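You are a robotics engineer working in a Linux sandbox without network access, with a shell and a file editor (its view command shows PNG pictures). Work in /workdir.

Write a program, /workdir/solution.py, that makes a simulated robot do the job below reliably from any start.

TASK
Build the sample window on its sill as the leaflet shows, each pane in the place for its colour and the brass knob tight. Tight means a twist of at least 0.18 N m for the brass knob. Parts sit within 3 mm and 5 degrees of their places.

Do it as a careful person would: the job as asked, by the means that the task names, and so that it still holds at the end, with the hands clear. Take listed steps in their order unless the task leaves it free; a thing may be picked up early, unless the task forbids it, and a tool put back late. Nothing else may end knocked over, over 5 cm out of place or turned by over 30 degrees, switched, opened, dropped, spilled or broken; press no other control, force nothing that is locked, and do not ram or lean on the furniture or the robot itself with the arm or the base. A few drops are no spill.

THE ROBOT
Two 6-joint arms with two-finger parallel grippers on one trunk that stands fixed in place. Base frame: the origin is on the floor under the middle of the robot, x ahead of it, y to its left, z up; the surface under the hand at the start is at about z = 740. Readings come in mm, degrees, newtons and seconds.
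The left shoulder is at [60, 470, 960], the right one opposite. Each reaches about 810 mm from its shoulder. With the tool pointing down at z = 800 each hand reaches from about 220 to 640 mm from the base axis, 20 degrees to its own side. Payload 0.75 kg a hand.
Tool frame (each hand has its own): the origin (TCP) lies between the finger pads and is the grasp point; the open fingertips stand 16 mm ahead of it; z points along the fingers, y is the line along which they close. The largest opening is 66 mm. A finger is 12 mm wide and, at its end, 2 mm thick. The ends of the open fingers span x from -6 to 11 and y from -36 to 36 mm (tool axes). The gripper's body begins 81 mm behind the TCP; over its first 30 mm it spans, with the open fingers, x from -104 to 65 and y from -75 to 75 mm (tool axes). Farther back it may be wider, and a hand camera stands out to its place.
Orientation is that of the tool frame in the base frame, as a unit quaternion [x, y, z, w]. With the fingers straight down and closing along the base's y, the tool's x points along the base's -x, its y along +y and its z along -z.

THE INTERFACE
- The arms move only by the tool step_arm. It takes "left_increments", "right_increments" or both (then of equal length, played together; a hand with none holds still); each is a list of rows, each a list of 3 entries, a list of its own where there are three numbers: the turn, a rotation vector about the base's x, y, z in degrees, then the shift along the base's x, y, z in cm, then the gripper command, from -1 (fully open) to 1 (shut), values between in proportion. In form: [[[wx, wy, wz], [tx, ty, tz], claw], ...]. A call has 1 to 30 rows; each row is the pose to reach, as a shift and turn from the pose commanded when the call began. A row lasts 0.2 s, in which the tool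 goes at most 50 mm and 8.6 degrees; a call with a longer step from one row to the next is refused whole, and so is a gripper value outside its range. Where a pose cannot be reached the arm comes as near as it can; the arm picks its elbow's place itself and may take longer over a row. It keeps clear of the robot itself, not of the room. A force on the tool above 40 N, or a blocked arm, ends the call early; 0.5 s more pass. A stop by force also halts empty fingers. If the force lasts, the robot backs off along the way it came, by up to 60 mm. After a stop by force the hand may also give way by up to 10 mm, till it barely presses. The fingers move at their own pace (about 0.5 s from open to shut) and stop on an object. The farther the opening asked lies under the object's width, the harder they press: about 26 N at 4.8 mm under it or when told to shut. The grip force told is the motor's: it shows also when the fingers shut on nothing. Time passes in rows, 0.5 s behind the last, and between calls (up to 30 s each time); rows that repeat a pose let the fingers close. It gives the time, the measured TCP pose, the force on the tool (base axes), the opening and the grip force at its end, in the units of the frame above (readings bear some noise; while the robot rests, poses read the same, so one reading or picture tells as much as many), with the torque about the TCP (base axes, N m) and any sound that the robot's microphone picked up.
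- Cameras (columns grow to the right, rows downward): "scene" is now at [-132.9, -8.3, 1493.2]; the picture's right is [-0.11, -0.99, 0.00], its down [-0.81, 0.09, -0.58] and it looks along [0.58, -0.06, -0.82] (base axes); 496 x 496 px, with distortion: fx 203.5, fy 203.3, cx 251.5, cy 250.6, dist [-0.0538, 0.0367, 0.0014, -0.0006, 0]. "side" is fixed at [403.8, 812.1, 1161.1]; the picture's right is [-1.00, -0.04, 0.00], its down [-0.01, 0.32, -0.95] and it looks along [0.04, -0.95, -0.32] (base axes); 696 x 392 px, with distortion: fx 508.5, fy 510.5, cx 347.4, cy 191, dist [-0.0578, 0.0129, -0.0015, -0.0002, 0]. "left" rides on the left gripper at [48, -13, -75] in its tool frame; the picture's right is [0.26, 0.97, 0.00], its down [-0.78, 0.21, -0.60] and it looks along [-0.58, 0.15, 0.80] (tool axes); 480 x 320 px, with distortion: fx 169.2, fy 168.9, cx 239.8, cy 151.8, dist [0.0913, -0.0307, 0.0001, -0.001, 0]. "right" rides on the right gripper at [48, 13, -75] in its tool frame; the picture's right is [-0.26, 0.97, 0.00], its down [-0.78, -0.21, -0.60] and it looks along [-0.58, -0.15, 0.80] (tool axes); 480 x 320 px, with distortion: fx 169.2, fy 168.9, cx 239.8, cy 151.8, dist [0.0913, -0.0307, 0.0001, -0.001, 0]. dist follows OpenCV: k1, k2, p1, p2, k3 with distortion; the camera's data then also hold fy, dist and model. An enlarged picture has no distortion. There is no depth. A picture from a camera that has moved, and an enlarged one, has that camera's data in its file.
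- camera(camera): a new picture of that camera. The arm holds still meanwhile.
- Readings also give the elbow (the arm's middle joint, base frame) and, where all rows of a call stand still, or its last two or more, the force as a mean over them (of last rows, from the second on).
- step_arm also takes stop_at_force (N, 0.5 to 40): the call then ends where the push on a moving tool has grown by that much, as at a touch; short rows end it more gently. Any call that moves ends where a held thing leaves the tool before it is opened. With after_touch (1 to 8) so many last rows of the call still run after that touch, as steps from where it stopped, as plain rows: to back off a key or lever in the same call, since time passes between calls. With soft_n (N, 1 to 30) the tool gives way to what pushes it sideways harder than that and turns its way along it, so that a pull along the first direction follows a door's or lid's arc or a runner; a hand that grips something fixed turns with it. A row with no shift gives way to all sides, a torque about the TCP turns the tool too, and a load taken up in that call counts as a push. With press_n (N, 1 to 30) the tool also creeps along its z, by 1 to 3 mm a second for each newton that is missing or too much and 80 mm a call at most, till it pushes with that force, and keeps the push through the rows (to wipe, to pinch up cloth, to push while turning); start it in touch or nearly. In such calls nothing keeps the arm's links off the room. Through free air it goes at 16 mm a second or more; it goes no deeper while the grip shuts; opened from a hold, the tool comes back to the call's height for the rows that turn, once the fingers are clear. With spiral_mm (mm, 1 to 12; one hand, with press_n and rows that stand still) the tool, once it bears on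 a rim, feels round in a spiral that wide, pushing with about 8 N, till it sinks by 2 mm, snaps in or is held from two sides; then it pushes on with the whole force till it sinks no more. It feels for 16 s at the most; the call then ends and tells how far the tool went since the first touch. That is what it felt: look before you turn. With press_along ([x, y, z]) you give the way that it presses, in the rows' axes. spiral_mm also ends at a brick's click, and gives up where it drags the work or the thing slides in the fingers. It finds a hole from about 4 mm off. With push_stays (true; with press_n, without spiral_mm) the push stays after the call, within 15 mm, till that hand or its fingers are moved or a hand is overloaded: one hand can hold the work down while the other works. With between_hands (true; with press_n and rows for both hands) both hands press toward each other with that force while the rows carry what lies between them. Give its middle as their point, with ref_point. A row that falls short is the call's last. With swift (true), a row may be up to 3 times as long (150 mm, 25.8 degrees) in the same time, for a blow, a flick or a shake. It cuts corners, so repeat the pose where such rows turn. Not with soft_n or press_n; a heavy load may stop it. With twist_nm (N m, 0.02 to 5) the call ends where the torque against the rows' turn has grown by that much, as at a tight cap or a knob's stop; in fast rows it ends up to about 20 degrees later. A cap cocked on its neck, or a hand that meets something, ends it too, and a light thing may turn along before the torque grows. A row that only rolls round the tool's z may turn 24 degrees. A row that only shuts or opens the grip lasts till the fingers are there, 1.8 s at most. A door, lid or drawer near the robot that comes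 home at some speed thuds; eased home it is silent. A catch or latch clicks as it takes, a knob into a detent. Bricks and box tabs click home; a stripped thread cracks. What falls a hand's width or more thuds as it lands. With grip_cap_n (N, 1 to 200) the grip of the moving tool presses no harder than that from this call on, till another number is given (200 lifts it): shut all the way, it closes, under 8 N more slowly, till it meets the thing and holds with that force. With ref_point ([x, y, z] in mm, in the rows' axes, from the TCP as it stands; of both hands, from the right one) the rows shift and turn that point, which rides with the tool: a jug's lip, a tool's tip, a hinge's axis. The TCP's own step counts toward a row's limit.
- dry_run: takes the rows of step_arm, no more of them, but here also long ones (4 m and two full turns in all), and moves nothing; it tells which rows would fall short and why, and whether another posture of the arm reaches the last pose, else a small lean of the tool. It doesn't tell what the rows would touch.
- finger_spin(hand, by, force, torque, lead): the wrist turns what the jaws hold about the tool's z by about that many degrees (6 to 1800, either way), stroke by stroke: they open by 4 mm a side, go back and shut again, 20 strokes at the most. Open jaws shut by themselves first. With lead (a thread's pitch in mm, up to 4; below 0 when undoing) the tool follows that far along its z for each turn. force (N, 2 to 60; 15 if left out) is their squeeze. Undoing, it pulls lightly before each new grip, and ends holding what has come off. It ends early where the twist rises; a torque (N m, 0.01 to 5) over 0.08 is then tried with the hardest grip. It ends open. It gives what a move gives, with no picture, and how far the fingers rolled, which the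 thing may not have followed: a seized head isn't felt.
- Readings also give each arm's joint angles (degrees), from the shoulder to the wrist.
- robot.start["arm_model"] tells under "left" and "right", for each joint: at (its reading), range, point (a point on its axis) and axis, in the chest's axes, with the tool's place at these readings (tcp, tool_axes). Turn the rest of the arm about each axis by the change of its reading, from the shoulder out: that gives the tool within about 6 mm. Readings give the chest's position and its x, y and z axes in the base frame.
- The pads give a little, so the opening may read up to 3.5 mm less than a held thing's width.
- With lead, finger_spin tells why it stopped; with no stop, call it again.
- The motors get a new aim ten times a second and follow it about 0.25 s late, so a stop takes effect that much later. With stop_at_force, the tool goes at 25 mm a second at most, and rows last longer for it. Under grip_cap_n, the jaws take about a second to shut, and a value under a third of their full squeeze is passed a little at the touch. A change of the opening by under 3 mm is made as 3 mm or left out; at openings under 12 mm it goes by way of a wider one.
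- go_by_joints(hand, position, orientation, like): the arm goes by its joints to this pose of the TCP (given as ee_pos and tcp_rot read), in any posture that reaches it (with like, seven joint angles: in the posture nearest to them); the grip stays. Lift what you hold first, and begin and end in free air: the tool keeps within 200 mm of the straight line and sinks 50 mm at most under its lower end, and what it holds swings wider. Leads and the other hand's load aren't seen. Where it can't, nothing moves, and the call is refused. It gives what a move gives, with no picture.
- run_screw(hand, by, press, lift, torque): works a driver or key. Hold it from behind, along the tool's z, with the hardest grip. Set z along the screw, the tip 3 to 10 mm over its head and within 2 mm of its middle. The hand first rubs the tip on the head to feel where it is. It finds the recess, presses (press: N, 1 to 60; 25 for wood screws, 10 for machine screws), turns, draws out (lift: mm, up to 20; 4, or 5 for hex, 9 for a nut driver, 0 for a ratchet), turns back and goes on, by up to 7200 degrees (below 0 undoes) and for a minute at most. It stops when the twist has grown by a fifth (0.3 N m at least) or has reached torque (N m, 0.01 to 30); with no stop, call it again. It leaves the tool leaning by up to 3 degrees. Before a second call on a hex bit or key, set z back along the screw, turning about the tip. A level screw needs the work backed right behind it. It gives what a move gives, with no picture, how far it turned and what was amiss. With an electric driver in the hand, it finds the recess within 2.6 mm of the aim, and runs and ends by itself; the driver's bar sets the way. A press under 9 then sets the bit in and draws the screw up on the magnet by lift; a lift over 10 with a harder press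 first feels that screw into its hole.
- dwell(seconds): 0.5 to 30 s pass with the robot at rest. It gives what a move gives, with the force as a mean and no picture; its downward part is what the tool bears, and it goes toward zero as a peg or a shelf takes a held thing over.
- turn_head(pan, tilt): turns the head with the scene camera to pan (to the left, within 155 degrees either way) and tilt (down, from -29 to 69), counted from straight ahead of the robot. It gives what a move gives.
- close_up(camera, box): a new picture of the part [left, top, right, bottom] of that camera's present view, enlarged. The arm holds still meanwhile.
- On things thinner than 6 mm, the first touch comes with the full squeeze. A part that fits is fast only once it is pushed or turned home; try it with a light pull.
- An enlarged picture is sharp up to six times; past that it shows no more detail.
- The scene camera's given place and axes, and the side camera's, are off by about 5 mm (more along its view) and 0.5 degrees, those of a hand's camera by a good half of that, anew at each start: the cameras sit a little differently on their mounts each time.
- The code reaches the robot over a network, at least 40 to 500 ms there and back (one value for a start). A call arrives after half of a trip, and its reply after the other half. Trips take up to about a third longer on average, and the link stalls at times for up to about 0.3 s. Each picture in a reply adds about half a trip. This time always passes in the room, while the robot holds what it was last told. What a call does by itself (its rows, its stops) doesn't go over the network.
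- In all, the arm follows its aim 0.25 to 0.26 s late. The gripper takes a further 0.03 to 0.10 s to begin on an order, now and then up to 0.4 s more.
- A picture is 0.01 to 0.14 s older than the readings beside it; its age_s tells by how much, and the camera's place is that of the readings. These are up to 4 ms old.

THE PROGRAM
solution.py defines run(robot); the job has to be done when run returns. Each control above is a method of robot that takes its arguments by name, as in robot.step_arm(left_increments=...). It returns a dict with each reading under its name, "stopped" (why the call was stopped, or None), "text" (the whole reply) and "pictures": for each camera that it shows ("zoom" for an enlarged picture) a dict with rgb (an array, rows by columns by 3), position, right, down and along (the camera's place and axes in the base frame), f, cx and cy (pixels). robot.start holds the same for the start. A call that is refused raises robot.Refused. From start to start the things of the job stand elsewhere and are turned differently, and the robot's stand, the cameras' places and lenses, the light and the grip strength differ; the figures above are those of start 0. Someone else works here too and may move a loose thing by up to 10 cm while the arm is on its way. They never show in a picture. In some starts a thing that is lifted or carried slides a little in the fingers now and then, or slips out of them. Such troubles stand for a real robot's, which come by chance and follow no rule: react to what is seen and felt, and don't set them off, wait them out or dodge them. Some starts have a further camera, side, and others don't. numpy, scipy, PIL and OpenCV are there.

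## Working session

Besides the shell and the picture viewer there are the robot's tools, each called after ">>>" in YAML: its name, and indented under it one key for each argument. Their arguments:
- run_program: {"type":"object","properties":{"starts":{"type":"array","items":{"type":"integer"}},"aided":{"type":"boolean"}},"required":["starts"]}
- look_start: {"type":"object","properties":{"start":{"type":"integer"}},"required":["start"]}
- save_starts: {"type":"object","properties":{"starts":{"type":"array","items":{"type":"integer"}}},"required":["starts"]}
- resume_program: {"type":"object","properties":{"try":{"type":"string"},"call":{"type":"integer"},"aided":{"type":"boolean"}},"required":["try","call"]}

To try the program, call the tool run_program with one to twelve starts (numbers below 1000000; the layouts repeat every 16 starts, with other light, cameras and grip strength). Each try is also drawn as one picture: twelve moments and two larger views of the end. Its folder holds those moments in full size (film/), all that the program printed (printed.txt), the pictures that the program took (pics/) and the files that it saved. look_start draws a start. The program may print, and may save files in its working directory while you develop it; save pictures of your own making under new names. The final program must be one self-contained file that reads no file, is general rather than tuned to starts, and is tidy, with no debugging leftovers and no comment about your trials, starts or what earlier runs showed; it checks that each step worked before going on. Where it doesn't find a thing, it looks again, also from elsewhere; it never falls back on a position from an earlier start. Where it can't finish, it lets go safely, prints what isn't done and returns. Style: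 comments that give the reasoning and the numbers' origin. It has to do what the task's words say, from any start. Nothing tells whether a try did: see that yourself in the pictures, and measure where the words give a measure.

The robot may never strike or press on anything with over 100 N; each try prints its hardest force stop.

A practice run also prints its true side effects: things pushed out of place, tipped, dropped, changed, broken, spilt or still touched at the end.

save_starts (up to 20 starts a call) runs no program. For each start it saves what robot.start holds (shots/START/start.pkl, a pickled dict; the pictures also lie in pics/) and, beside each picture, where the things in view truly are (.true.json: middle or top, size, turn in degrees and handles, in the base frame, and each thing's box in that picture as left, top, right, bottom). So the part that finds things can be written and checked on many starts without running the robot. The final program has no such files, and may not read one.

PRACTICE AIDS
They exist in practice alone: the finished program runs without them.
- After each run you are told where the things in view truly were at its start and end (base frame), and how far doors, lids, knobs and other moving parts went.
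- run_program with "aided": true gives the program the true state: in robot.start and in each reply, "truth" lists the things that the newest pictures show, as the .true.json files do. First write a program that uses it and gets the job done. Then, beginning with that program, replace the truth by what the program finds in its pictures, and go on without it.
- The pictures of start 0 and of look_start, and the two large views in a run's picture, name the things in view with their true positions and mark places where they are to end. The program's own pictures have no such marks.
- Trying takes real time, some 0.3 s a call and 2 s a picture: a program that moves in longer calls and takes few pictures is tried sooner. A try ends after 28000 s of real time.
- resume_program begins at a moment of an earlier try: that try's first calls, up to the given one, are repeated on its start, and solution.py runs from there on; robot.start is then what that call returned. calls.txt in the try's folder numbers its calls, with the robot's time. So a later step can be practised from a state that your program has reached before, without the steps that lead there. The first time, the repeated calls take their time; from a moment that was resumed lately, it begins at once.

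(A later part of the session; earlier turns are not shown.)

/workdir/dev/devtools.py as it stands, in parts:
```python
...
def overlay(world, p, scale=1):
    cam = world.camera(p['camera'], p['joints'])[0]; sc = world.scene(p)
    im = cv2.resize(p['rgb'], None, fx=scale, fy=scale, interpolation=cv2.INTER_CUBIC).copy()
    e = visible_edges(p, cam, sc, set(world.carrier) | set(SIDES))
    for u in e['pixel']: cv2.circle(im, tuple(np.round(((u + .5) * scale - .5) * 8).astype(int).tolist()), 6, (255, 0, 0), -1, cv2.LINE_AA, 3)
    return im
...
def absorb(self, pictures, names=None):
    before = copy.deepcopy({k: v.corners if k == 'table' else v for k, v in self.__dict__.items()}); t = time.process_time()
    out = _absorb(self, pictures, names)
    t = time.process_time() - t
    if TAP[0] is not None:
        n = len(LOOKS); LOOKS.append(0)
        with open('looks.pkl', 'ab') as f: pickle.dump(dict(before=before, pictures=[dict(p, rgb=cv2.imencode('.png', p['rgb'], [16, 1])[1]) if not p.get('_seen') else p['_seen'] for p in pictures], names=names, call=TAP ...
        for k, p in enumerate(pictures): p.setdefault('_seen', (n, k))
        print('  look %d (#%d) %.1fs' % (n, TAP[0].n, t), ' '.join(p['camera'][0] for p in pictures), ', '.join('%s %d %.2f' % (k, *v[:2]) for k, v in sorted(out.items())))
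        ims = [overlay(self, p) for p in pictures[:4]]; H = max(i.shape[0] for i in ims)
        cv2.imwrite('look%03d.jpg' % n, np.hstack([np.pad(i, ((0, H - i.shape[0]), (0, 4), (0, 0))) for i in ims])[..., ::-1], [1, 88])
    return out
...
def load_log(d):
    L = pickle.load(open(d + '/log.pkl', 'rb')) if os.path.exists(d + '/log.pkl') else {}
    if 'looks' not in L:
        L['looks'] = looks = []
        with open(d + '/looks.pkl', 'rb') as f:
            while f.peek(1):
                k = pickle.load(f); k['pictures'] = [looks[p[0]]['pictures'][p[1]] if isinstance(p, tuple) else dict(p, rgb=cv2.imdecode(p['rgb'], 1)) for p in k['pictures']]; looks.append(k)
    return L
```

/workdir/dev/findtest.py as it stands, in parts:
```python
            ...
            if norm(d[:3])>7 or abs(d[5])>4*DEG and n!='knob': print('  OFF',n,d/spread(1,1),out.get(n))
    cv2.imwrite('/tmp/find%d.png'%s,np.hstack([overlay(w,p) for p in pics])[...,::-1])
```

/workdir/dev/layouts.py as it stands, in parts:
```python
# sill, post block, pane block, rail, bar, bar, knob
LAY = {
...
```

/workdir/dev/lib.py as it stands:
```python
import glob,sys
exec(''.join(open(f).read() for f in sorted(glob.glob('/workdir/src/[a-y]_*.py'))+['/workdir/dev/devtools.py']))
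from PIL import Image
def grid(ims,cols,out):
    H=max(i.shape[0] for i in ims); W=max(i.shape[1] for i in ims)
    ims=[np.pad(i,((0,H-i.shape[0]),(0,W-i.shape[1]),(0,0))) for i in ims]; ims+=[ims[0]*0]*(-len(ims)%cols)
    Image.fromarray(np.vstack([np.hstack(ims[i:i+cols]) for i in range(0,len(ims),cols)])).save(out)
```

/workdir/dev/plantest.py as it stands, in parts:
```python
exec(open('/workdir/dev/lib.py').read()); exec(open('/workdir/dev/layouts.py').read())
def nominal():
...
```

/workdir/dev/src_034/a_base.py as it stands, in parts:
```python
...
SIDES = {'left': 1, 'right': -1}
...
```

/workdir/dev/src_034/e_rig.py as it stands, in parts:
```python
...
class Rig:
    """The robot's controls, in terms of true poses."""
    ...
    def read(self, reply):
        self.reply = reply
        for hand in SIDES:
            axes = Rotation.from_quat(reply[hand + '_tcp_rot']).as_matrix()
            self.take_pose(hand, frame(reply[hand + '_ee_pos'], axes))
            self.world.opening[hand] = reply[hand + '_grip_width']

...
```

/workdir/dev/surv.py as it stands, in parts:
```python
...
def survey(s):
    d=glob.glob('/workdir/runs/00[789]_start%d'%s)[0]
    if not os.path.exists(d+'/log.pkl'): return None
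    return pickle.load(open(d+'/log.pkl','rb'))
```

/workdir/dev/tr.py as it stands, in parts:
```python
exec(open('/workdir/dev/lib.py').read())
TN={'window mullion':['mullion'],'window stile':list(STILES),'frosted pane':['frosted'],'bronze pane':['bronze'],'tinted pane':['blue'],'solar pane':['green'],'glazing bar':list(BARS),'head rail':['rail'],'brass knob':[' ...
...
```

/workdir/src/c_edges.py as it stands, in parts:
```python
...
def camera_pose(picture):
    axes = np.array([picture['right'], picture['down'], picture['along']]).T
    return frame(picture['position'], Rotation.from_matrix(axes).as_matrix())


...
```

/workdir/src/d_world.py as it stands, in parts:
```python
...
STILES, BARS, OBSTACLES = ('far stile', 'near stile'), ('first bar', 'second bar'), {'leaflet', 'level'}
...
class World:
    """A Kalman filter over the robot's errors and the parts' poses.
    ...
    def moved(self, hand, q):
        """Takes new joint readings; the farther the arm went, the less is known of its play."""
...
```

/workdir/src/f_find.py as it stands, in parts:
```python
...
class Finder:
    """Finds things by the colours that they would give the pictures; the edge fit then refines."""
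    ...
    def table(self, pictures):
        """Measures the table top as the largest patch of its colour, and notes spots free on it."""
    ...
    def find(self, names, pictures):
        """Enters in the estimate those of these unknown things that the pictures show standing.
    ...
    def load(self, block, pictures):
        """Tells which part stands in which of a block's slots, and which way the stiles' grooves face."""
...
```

```bash
cd /workdir; cat > /tmp/ft.py <<'E'
import sys
src=sys.argv[1]
code=open('/workdir/dev/lib.py').read().replace('/workdir/src/',src+'/')
exec(code); exec(open('/workdir/dev/layouts.py').read())
def survey(s):
    d=glob.glob('/workdir/runs/00[789]_start%d'%s)[0]
    return pickle.load(open(d+'/log.pkl','rb'))
class Fake:
    def __init__(s,start): s.start=start
def rig_for(s):
    L=survey(s); rig=Rig(Fake(L['start'])); w=rig.world; ex=L['extra']; w.scene_camera=camera_pose(ex[0])
    for h in SIDES: w.moved(h,ex[1]['joints'][h])
    return rig,w,ex
_a=World.absorb
def ab(self,p,n=None):
    o=_a(self,p,n); print('      absorb',' '.join('%s %d %.2f'%(k,*v[:2]) for k,v in sorted(o.items()))); return o
World.absorb=ab
for s in map(int,sys.argv[2:]):
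    rig,w,ex=rig_for(s); F=Finder(w); pics=ex[1:4]; whole=dict(ex[1],rgb=cv2.undistort(ex[0]['rgb'],np.array([[ex[0]['f'],0,ex[0]['cx']],[0,ex[0]['fy'],ex[0]['cy']],[0,0,1]]),np.array(ex[0]['dist'])),f=ex[0]['f'],cx=ex[0]['cx'],cy=ex[0]['cy']); F.table([whole]+pics)
    F.find(sorted(OBSTACLES),[whole]+pics); F.find(('sill','post block','pane block','rail',*BARS,'knob'),pics)
    cv2.imwrite('/tmp/find%d.png'%s,np.hstack([overlay(w,p) for p in pics])[...,::-1])
E
(python3 /tmp/ft.py /workdir/dev/src_029 18 25 > /tmp/o1.txt 2>&1 &); python3 /tmp/ft.py /workdir/src 18 25 > /tmp/o2.txt 2>&1; sleep 5; grep -v search /tmp/o1.txt | cut -c1-330; echo; cat /tmp/o2.txt | cut -c1-330
```

```text
      absorb leaflet 201 0.59
      absorb level 156 0.55
      absorb sill 308 0.67
      absorb blue 56 0.57 bronze 39 0.42 frosted 57 0.77 green 54 0.56 pane block 347 0.67 sill 308 0.67
      absorb blue 56 0.57 bronze 39 0.45 far stile 83 0.62 frosted 57 0.79 green 54 0.56 mullion 96 0.57 near stile 86 0.59 pane block 347 0.66 post block 346 0.65 sill 308 0.67
   groove [-1.17  0.  ]
   groove [5.14 0.  ]
      absorb blue 56 0.57 bronze 39 0.44 far stile 84 0.63 frosted 57 0.78 green 54 0.56 mullion 96 0.57 near stile 59 0.80 pane block 343 0.64 post block 320 0.70 rail 184 0.53 sill 308 0.66
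   dropped rail
      absorb blue 56 0.57 bronze 39 0.45 far stile 84 0.63 frosted 57 0.78 green 54 0.56 mullion 96 0.57 near stile 59 0.80 pane block 345 0.65 post block 320 0.70 rail 188 0.29 sill 308 0.67
   dropped rail
      absorb blue 56 0.57 bronze 39 0.45 far stile 84 0.63 frosted 57 0.78 green 54 0.56 mullion 96 0.57 near stile 59 0.80 pane block 347 0.64 post block 320 0.70 rail 197 0.34 sill 308 0.67
   dropped rail
      absorb blue 56 0.57 bronze 39 0.44 far stile 84 0.63 frosted 57 0.79 green 54 0.56 mullion 96 0.57 near stile 59 0.80 pane block 344 0.65 post block 320 0.70 second bar 62 0.24 sill 308 0.66
   dropped second bar
      absorb blue 56 0.57 bronze 39 0.45 far stile 84 0.63 frosted 57 0.78 green 54 0.56 mullion 96 0.57 near stile 59 0.80 pane block 344 0.65 post block 320 0.70 second bar 63 0.26 sill 308 0.67
   dropped second bar
      absorb blue 56 0.57 bronze 39 0.45 far stile 84 0.63 first bar 62 0.24 frosted 57 0.79 green 54 0.56 mullion 96 0.57 near stile 59 0.80 pane block 344 0.65 post block 320 0.70 sill 308 0.66
   dropped first bar
      absorb blue 56 0.57 bronze 39 0.45 far stile 84 0.63 first bar 63 0.27 frosted 57 0.78 green 54 0.56 mullion 96 0.57 near stile 59 0.80 pane block 344 0.65 post block 320 0.70 sill 308 0.67
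   dropped first bar
      absorb blue 56 0.57 bronze 39 0.45 far stile 84 0.63 first bar 63 0.25 frosted 57 0.75 green 54 0.56 mullion 96 0.57 near stile 59 0.80 pane block 344 0.64 post block 320 0.70 sill 308 0.66
   dropped first bar
      absorb blue 56 0.57 bronze 39 0.45 far stile 84 0.63 frosted 57 0.75 green 54 0.56 mullion 96 0.57 near stile 59 0.80 pane block 344 0.64 post block 320 0.70 second bar 63 0.24 sill 308 0.66
   dropped second bar
      absorb blue 56 0.57 bronze 39 0.45 far stile 83 0.63 frosted 57 0.79 green 54 0.56 knob 48 0.51 mullion 96 0.58 near stile 58 0.79 pane block 347 0.65 post block 318 0.70 sill 308 0.66
      absorb leaflet 147 0.64
      absorb level 144 0.52
      absorb sill 334 0.78
      absorb far stile 148 0.74 mullion 178 0.69 near stile 150 0.61 post block 620 0.72 sill 335 0.77
   groove [-2.29  0.  ]
   groove [12.23 -0.75]
      absorb blue 35 0.58 bronze 38 0.61 far stile 152 0.74 frosted 30 0.47 green 38 0.58 mullion 178 0.69 near stile 97 0.92 pane block 216 0.69 post block 571 0.78 sill 335 0.77
      absorb blue 35 0.55 bronze 38 0.63 far stile 152 0.74 frosted 30 0.44 green 38 0.61 mullion 178 0.69 near stile 97 0.91 pane block 216 0.69 post block 571 0.78 rail 205 0.81 sill 329 0.76
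      absorb blue 35 0.55 bronze 38 0.63 far stile 152 0.73 first bar 49 0.82 frosted 30 0.44 green 38 0.62 mullion 178 0.69 near stile 97 0.91 pane block 216 0.69 post block 571 0.78 rail 205 0.81 sill 332 0.77
      absorb blue 35 0.55 bronze 38 0.63 far stile 152 0.73 first bar 49 0.83 frosted 30 0.43 green 38 0.62 mullion 178 0.69 near stile 97 0.91 pane block 216 0.69 post block 570 0.77 rail 205 0.81 second bar 26 0.37 sill 330 0.76
   dropped second bar
      absorb blue 35 0.55 bronze 38 0.63 far stile 152 0.73 first bar 49 0.83 frosted 30 0.43 green 38 0.62 mullion 178 0.69 near stile 97 0.91 pane block 216 0.69 post block 570 0.77 rail 205 0.81 second bar 44 0.22 sill 330 0.76
   dropped second bar
      absorb blue 35 0.55 bronze 38 0.63 far stile 152 0.73 first bar 49 0.83 frosted 30 0.43 green 38 0.62 mullion 178 0.69 near stile 97 0.91 pane block 216 0.69 post block 570 0.77 rail 205 0.81 second bar 18 0.37 sill 330 0.76
   dropped second bar
      absorb blue 35 0.55 bronze 38 0.63 far stile 152 0.73 first bar 49 0.83 frosted 30 0.43 green 38 0.62 knob 26 0.68 mullion 178 0.69 near stile 97 0.91 pane block 216 0.69 post block 570 0.77 rail 205 0.81 sill 330 0.76

   search leaflet 3.6 0.49
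   search level 3.0 0.23
   search leaflet 3.6 0.49
      absorb leaflet 201 0.58
   search level 3.0 0.23
      absorb level 154 0.52
   search sill 6.1 0.35
   search post block 3.7 0.28
   search pane block 4.4 0.28
   search rail 5.0 0.34
   search first bar 6.1 0.32
   search second bar 6.1 0.32
   search knob 3.7 0.3
   search sill 6.1 0.35
      absorb sill 307 0.67
   search pane block 4.4 0.28
      absorb blue 56 0.57 bronze 39 0.43 frosted 57 0.76 green 54 0.56 pane block 345 0.66 sill 308 0.66
   search post block 3.7 0.28
      absorb blue 56 0.57 bronze 39 0.43 far stile 83 0.76 frosted 57 0.78 green 54 0.56 mullion 94 0.61 near stile 86 0.56 pane block 346 0.66 post block 344 0.69 sill 308 0.66
   groove [-1.13  0.  ]
   groove [5.14 0.  ]
   search rail 5.0 0.34
      absorb blue 56 0.57 bronze 44 0.49 far stile 84 0.62 frosted 57 0.78 green 54 0.56 mullion 96 0.64 near stile 59 0.80 pane block 351 0.66 post block 321 0.72 rail 177 0.52 sill 309 0.66
   dropped rail
   search rail 3.9 0.34
      absorb blue 56 0.57 bronze 46 0.51 far stile 84 0.63 frosted 57 0.78 green 54 0.56 mullion 97 0.63 near stile 59 0.80 pane block 353 0.65 post block 322 0.72 rail 188 0.37 sill 309 0.67
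   dropped rail
   search rail 3.9 0.34
      absorb blue 56 0.57 bronze 46 0.51 far stile 84 0.63 frosted 57 0.78 green 54 0.56 mullion 97 0.63 near stile 59 0.80 pane block 353 0.65 post block 322 0.72 rail 182 0.36 sill 309 0.66
   dropped rail
   search first bar 6.1 0.32
      absorb blue 56 0.57 bronze 46 0.50 far stile 84 0.63 first bar 64 0.21 frosted 57 0.78 green 54 0.56 mullion 97 0.63 near stile 59 0.80 pane block 353 0.64 post block 322 0.72 sill 309 0.66
   dropped first bar
   search first bar 6.1 0.32
      absorb blue 56 0.57 bronze 46 0.50 far stile 84 0.63 first bar 63 0.20 frosted 57 0.78 green 54 0.56 mullion 97 0.63 near stile 59 0.80 pane block 353 0.65 post block 322 0.72 sill 309 0.66
   dropped first bar
   search first bar 6.1 0.32
   search second bar 6.1 0.32
      absorb blue 56 0.57 bronze 47 0.51 far stile 84 0.63 frosted 57 0.78 green 54 0.56 mullion 97 0.63 near stile 59 0.80 pane block 354 0.65 post block 322 0.71 second bar 63 0.17 sill 309 0.67
   dropped second bar
   search second bar 6.1 0.32
      absorb blue 56 0.57 bronze 46 0.50 far stile 84 0.63 frosted 57 0.78 green 54 0.56 mullion 97 0.63 near stile 59 0.80 pane block 353 0.65 post block 322 0.72 second bar 63 0.26 sill 309 0.66
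   dropped second bar
   search second bar 6.1 0.32
   search first bar 6.1 0.32
      absorb blue 56 0.57 bronze 46 0.50 far stile 84 0.63 first bar 63 0.24 frosted 57 0.78 green 54 0.56 mullion 97 0.63 near stile 59 0.80 pane block 353 0.65 post block 322 0.72 sill 309 0.66
   dropped first bar
   search second bar 6.1 0.32
      absorb blue 56 0.57 bronze 46 0.51 far stile 84 0.63 frosted 57 0.78 green 54 0.56 mullion 97 0.63 near stile 59 0.80 pane block 353 0.65 post block 322 0.72 second bar 63 0.25 sill 309 0.66
   dropped second bar
   search knob 3.7 0.3
      absorb blue 56 0.57 bronze 44 0.49 far stile 84 0.62 frosted 57 0.78 green 54 0.56 knob 50 0.73 mullion 96 0.64 near stile 59 0.80 pane block 351 0.66 post block 321 0.72 sill 309 0.66
   search leaflet 3.5 0.49
   search level 3.3 0.25
   search leaflet 3.5 0.49
      absorb leaflet 146 0.65
   search level 3.1 0.24
      absorb level 143 0.50
   search sill 6.2 0.34
   search post block 3.5 0.28
   search pane block 4.1 0.26
   search rail 4.4 0.34
   search first bar 6.0 0.32
   search second bar 6.0 0.32
   search knob 4.5 0.29
   search sill 6.2 0.34
      absorb sill 334 0.77
   search post block 3.5 0.28
      absorb far stile 148 0.74 mullion 178 0.74 near stile 150 0.61 post block 620 0.73 sill 324 0.77
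   groove [-2.29  0.  ]
   groove [12.23 -0.75]
   search pane block 4.2 0.26
      absorb blue 36 0.55 bronze 38 0.61 far stile 152 0.73 frosted 30 0.46 green 38 0.58 mullion 178 0.74 near stile 97 0.92 pane block 217 0.69 post block 571 0.79 sill 330 0.76
   search rail 4.5 0.34
      absorb blue 36 0.54 bronze 38 0.60 far stile 152 0.74 frosted 30 0.43 green 38 0.59 mullion 178 0.74 near stile 97 0.91 pane block 217 0.68 post block 571 0.79 rail 199 0.81 sill 328 0.76
   search first bar 3.4 0.33
   search second bar 3.4 0.33
      absorb blue 36 0.56 bronze 38 0.63 far stile 152 0.73 frosted 30 0.43 green 38 0.59 mullion 178 0.74 near stile 97 0.91 pane block 217 0.69 post block 571 0.79 rail 199 0.81 second bar 49 0.82 sill 314 0.76
   search first bar 4.2 0.27
      absorb blue 36 0.56 bronze 38 0.63 far stile 152 0.74 first bar 27 0.36 frosted 30 0.43 green 38 0.61 mullion 178 0.74 near stile 97 0.91 pane block 217 0.69 post block 571 0.79 rail 199 0.81 second bar 49 0.82 sill 313 0.75
   dropped first bar
   search first bar 3.2 0.3
      absorb blue 36 0.56 bronze 38 0.63 far stile 152 0.74 first bar 43 0.23 frosted 30 0.43 green 38 0.61 mullion 178 0.74 near stile 97 0.91 pane block 217 0.69 post block 571 0.79 rail 199 0.81 second bar 49 0.82 sill 313 0.75
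   dropped first bar
   search first bar 4.3 0.21
      absorb blue 36 0.56 bronze 38 0.63 far stile 152 0.74 first bar 17 0.40 frosted 30 0.43 green 38 0.61 mullion 178 0.74 near stile 97 0.91 pane block 217 0.69 post block 571 0.79 rail 199 0.81 second bar 49 0.82 sill 313 0.75
   dropped first bar
   search knob 4.6 0.29
      absorb blue 36 0.56 bronze 38 0.63 far stile 152 0.74 frosted 30 0.43 green 38 0.61 knob 30 0.86 mullion 178 0.74 near stile 97 0.91 pane block 217 0.69 post block 571 0.79 rail 199 0.81 second bar 49 0.82 sill 313 0.75
```

```bash
cd /workdir; cp -r src dev/src_036; awk 'length>120 && !/print\(/ {print FILENAME":"FNR": "length": "$0}' src/*.py; cat dev/ed.py
```

```text
src/d_world.py:151: 124:         scene = [('table', np.eye(4), self.table), ('deck', np.eye(4), DECK)] + self.pieces(self.carrier, picture['joints'])
src/d_world.py:207: 128:                 seen[name] = Match(its.sum(), matched[its].mean(), weight @ (matched[its] - SEEN - .05) / np.sqrt(weight.sum()))
src/f_find.py:14: 127:          'dark': [((-1, .1, .01), (.45, .15, .03))], 'bore': [((-1.7, .6, .07), (.4, .25, .08)), ((-1, 1, .3), (.4, .25, .1))]}
src/f_find.py:32: 127: SPINS = {'stile': turns('z', 90, 180, 270), 'mullion': turns('z', 90), 'bar': turns('x', 90), 'rail': turns('x', 90, 180, 270)}
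src/f_find.py:53: 121:         sizes = spread((3, 3, .6), (.6, .6, 3)) if np.abs(rest[2, :3]).max() > .999 else spread(3, 3)  # flat, or leaning
src/f_find.py:70: 128:         self.points, self.normals, self.stuffs, self.area = points[outer], normals[outer], owners[k][outer], areas.sum() / count
src/f_find.py:82: 122:         self.ways = rays(picture, self.camera, (np.indices(self.size[::-1]).reshape(2, -1).T[:, ::-1] + .5) * shrink - .5)
src/f_find.py:85: 121:         known = np.array([list(TONES).index(s.stuff if s.stuff in TONES else 'dark') for _, _, s in scene] + [-1])[piece]
src/f_find.py:162: 126:         cells = np.stack(np.meshgrid(np.arange(170, 1200, 10), np.arange(-900, 901, 10), [TABLE], indexing='ij'), -1)[:, :, 0]
src/f_find.py:180: 128:         for corners in sorted((apply(pose, s.corners) for _, pose, s in self.world.pieces(names)), key=lambda c: c[:, 2].max()):
src/f_find.py:191: 124:         rng, sights, solids = self.world.rng, self.sights(pictures), [Solid(apply(p, s.corners), s.stuff) for p, s in guise]
src/f_find.py:214: 131:         shunned = [(pose, s.half[:2] + 35 * (not fallen)) for _, pose, s in self.world.pieces(OBSTACLES & set(self.world.carrier))]
src/f_find.py:227: 128:             hints = np.vstack([np.zeros((0, 3))] + [s.hints(stuff, height + up) for s in sights for up in (0, 25)[:1 + fallen]])
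src/f_find.py:234: 121:             states = np.array([(*p, yaw * DEG, 0, 0) for p in hints for yaw in (range(-85, 90, 10) if turning else [0])])
src/f_find.py:237: 122:                 states = states[np.argsort(-judge(sights, rough if size > 4 else fine, poses)[0] * propped ** (size < 8))]
src/f_find.py:239: 130:                 states = allowed(np.vstack([best, np.repeat(best, 10, 0) + rng.normal(size=(10 * len(best), 5)) * size * wobble]))
src/f_find.py:299: 131:             results.append((match.score * (1 if guess else favour), match, guess and (guess[0], world.relative[name], *guess[2:])))
src/f_find.py:319: 132:             found = [f for leaning in {False, name != 'knob'} for f in self.search(name, pictures, rests, guise, (), True, leaning)]
src/f_find.py:329: 124:             return frame(foot_of('knob', pose) + (*state[:2], 0)) @ lying('knob', turn('z', state[2]) @ turn('y', state[3]))
src/f_find.py:340: 121:             steps = self.world.rng.normal(size=(max(6, 80 // count), *states.shape)) * size * (1, 1, 6 * DEG, 6 * DEG, 0)
src/f_find.py:405: 124:         gains = np.array([judge(sights, Skin(MARKS[PARTS[n]], 500), world.pose(block) @ np.array(slots))[0] for n in names])
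src/g_plan.py:43: 134:     return [Grip(turn('x', np.pi / 2) @ g.pose, width) for g in grips_round([(x, 0, z) for x in xs for z in pm(4)], [(0, width)], 15)]
src/g_plan.py:47: 134:          'bar': grips_round([(x, 0, z) for x in (-34, -17, 0, 17, 34) for z in (-6, 8)], [(0, 20)], 5) + side_grips((-34, 0, 34), 16),
src/g_plan.py:48: 129:          'rail': grips_round([(x, 0, z) for x in range(-100, 101, 20) for z in pm(4)], [(0, 28)]) + side_grips((-60, 0, 60), 18),
src/g_plan.py:118: 121:         return [Seat(sill, p, STUD, [(k, 0, -9) for k in (-PITCH, 0, PITCH)], (.6, .6), stops=[DOWEL - 7]) for p in both]
src/g_plan.py:222: 126:             if (joint_room(inverse(hand, pose @ bend)) < (6 - self.dare) * DEG or not self.clear(hand, pose, opening, room, 5)
src/g_plan.py:251: 125:             costs = [(cost, hand, g) for hand, g in grips if (cost := self.pick_cost(name, hand, g, pose, room)) is not None]
src/g_plan.py:253: 129:                 return sorted(((cost + abs(g.width - g.like.width) / 8, hand, g) for cost, hand, g in costs), key=lambda c: c[0])
src/g_plan.py:263: 121:                 if not awkward(pose @ grip.pose) and part_boxes(name).at(raised(pose @ spin, 6)).clearance(room, 2) >= 2:
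src/g_plan.py:264: 129:                     yield hand, Grip(spin @ grip.pose, grip.width / np.cos(angle) + 16 * np.tan(abs(angle)), grip)  # pads: 16 mm
src/g_plan.py:282: 127:                 eases[hand, grip] = np.where(least > 12, np.minimum(least, 35) - lever / 4 + 5 * (poses[:, 2, 2] - 1), -np.inf)
src/g_plan.py:288: 128:             if norm((given.pose - taken.pose) @ (0, 0, PAD, 1)) < 35 or norm((given.pose - taken.pose) @ (0, 0, -100, 1)) < 130:
src/g_plan.py:292: 127:             if both.max() < 5 or any(giving.at(backed(given.pose, out)).clearance(taking.at(backed(taken.pose, back)), 12) < 12
src/g_plan.py:296: 129:                 tools = [(hand, backed(poses[k] @ g.pose, d)) for hand, g in ((giver, given), (taker, taken)) for d in (0, BACK)]
src/g_plan.py:327: 122:         return [w for w in ways if self.hand(w[1], w[2].width + 2 * LEEWAY).at(w[2].like.pose).clearance(table, 2) >= 1.5]
src/g_plan.py:364: 134:             for pose, (cost, hand, grip) in itertools.product(itertools.islice(self.spots(name, room, side), 300 * bool(ways)), ways):
src/g_plan.py:387: 122:                     for cost, hand, g, seat, fall in direct if (hand, g) in first), key=lambda r: r[0], default=(np.inf,))
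src/g_plan.py:463: 130:                 fine = joint_room(q) > 8 * DEG and q[2] > 36 * DEG and self.clear(hand, tool, grip.width + 2 * LEEWAY, room, 6, 3)
src/h_job.py:11: 121:                    for x, y, heading, tilt, roll in ((450, 330, -50, 10, 0), (270, 250, -90, 0, 0), (330, 330, 15, 0, 0),
src/h_job.py:119: 132:             pictures = pictures + self.rig.shots(*[(camera, apply(poses[0], corners_of(name)), 20) for camera in ('scene', *SIDES)])
src/h_job.py:131: 128:         count, share, _ = self.finder.reconsider(name, pictures, [(*hunch, spread((7, .7, 4), (1, 7, 1))) for hunch in hunches])
src/h_job.py:187: 125:             self.finder.reconsider(name, pictures, [(hand, pose, slack, inv(pose) @ frame((0, 0, PAD))) for pose in guesses])
src/h_job.py:204: 121:             pictures = self.watch(hand, name, apply(world.pose(name) @ grip.pose, [(0, y, PAD) for y in pm(grip.width)]))
src/h_job.py:256: 122:             rig.reach(hand, raised(pose, height) @ inv(world.relative[name]), [world.relative[name][:3, 3]], tolerance, 4)
src/h_job.py:343: 128:             share = self.follow(hand, rig.shots(('scene', apply(world.pose('sill'), corners_of('sill'))), ('scene', mouths, 50),
src/h_job.py:378: 132:                 trim += rig.swoop(hand, tool(seat.entry + height), trim, apply(world.relative[name], seat.leading)) / min(swoops, 6)
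def edit(path, *pairs):
    path='/workdir/src/'+path if '/' not in path else path
    s=open(path).read()
    for a,b in pairs:
        if isinstance(a,tuple):
            i=s.index(a[0]); j=s.index(a[1],i) if a[1] else len(s); s=s[:i]+b+s[j:]
        else:
            assert s.count(a)==1,(path,a,s.count(a)); s=s.replace(a,b)
    open(path,'w').write(s)
```

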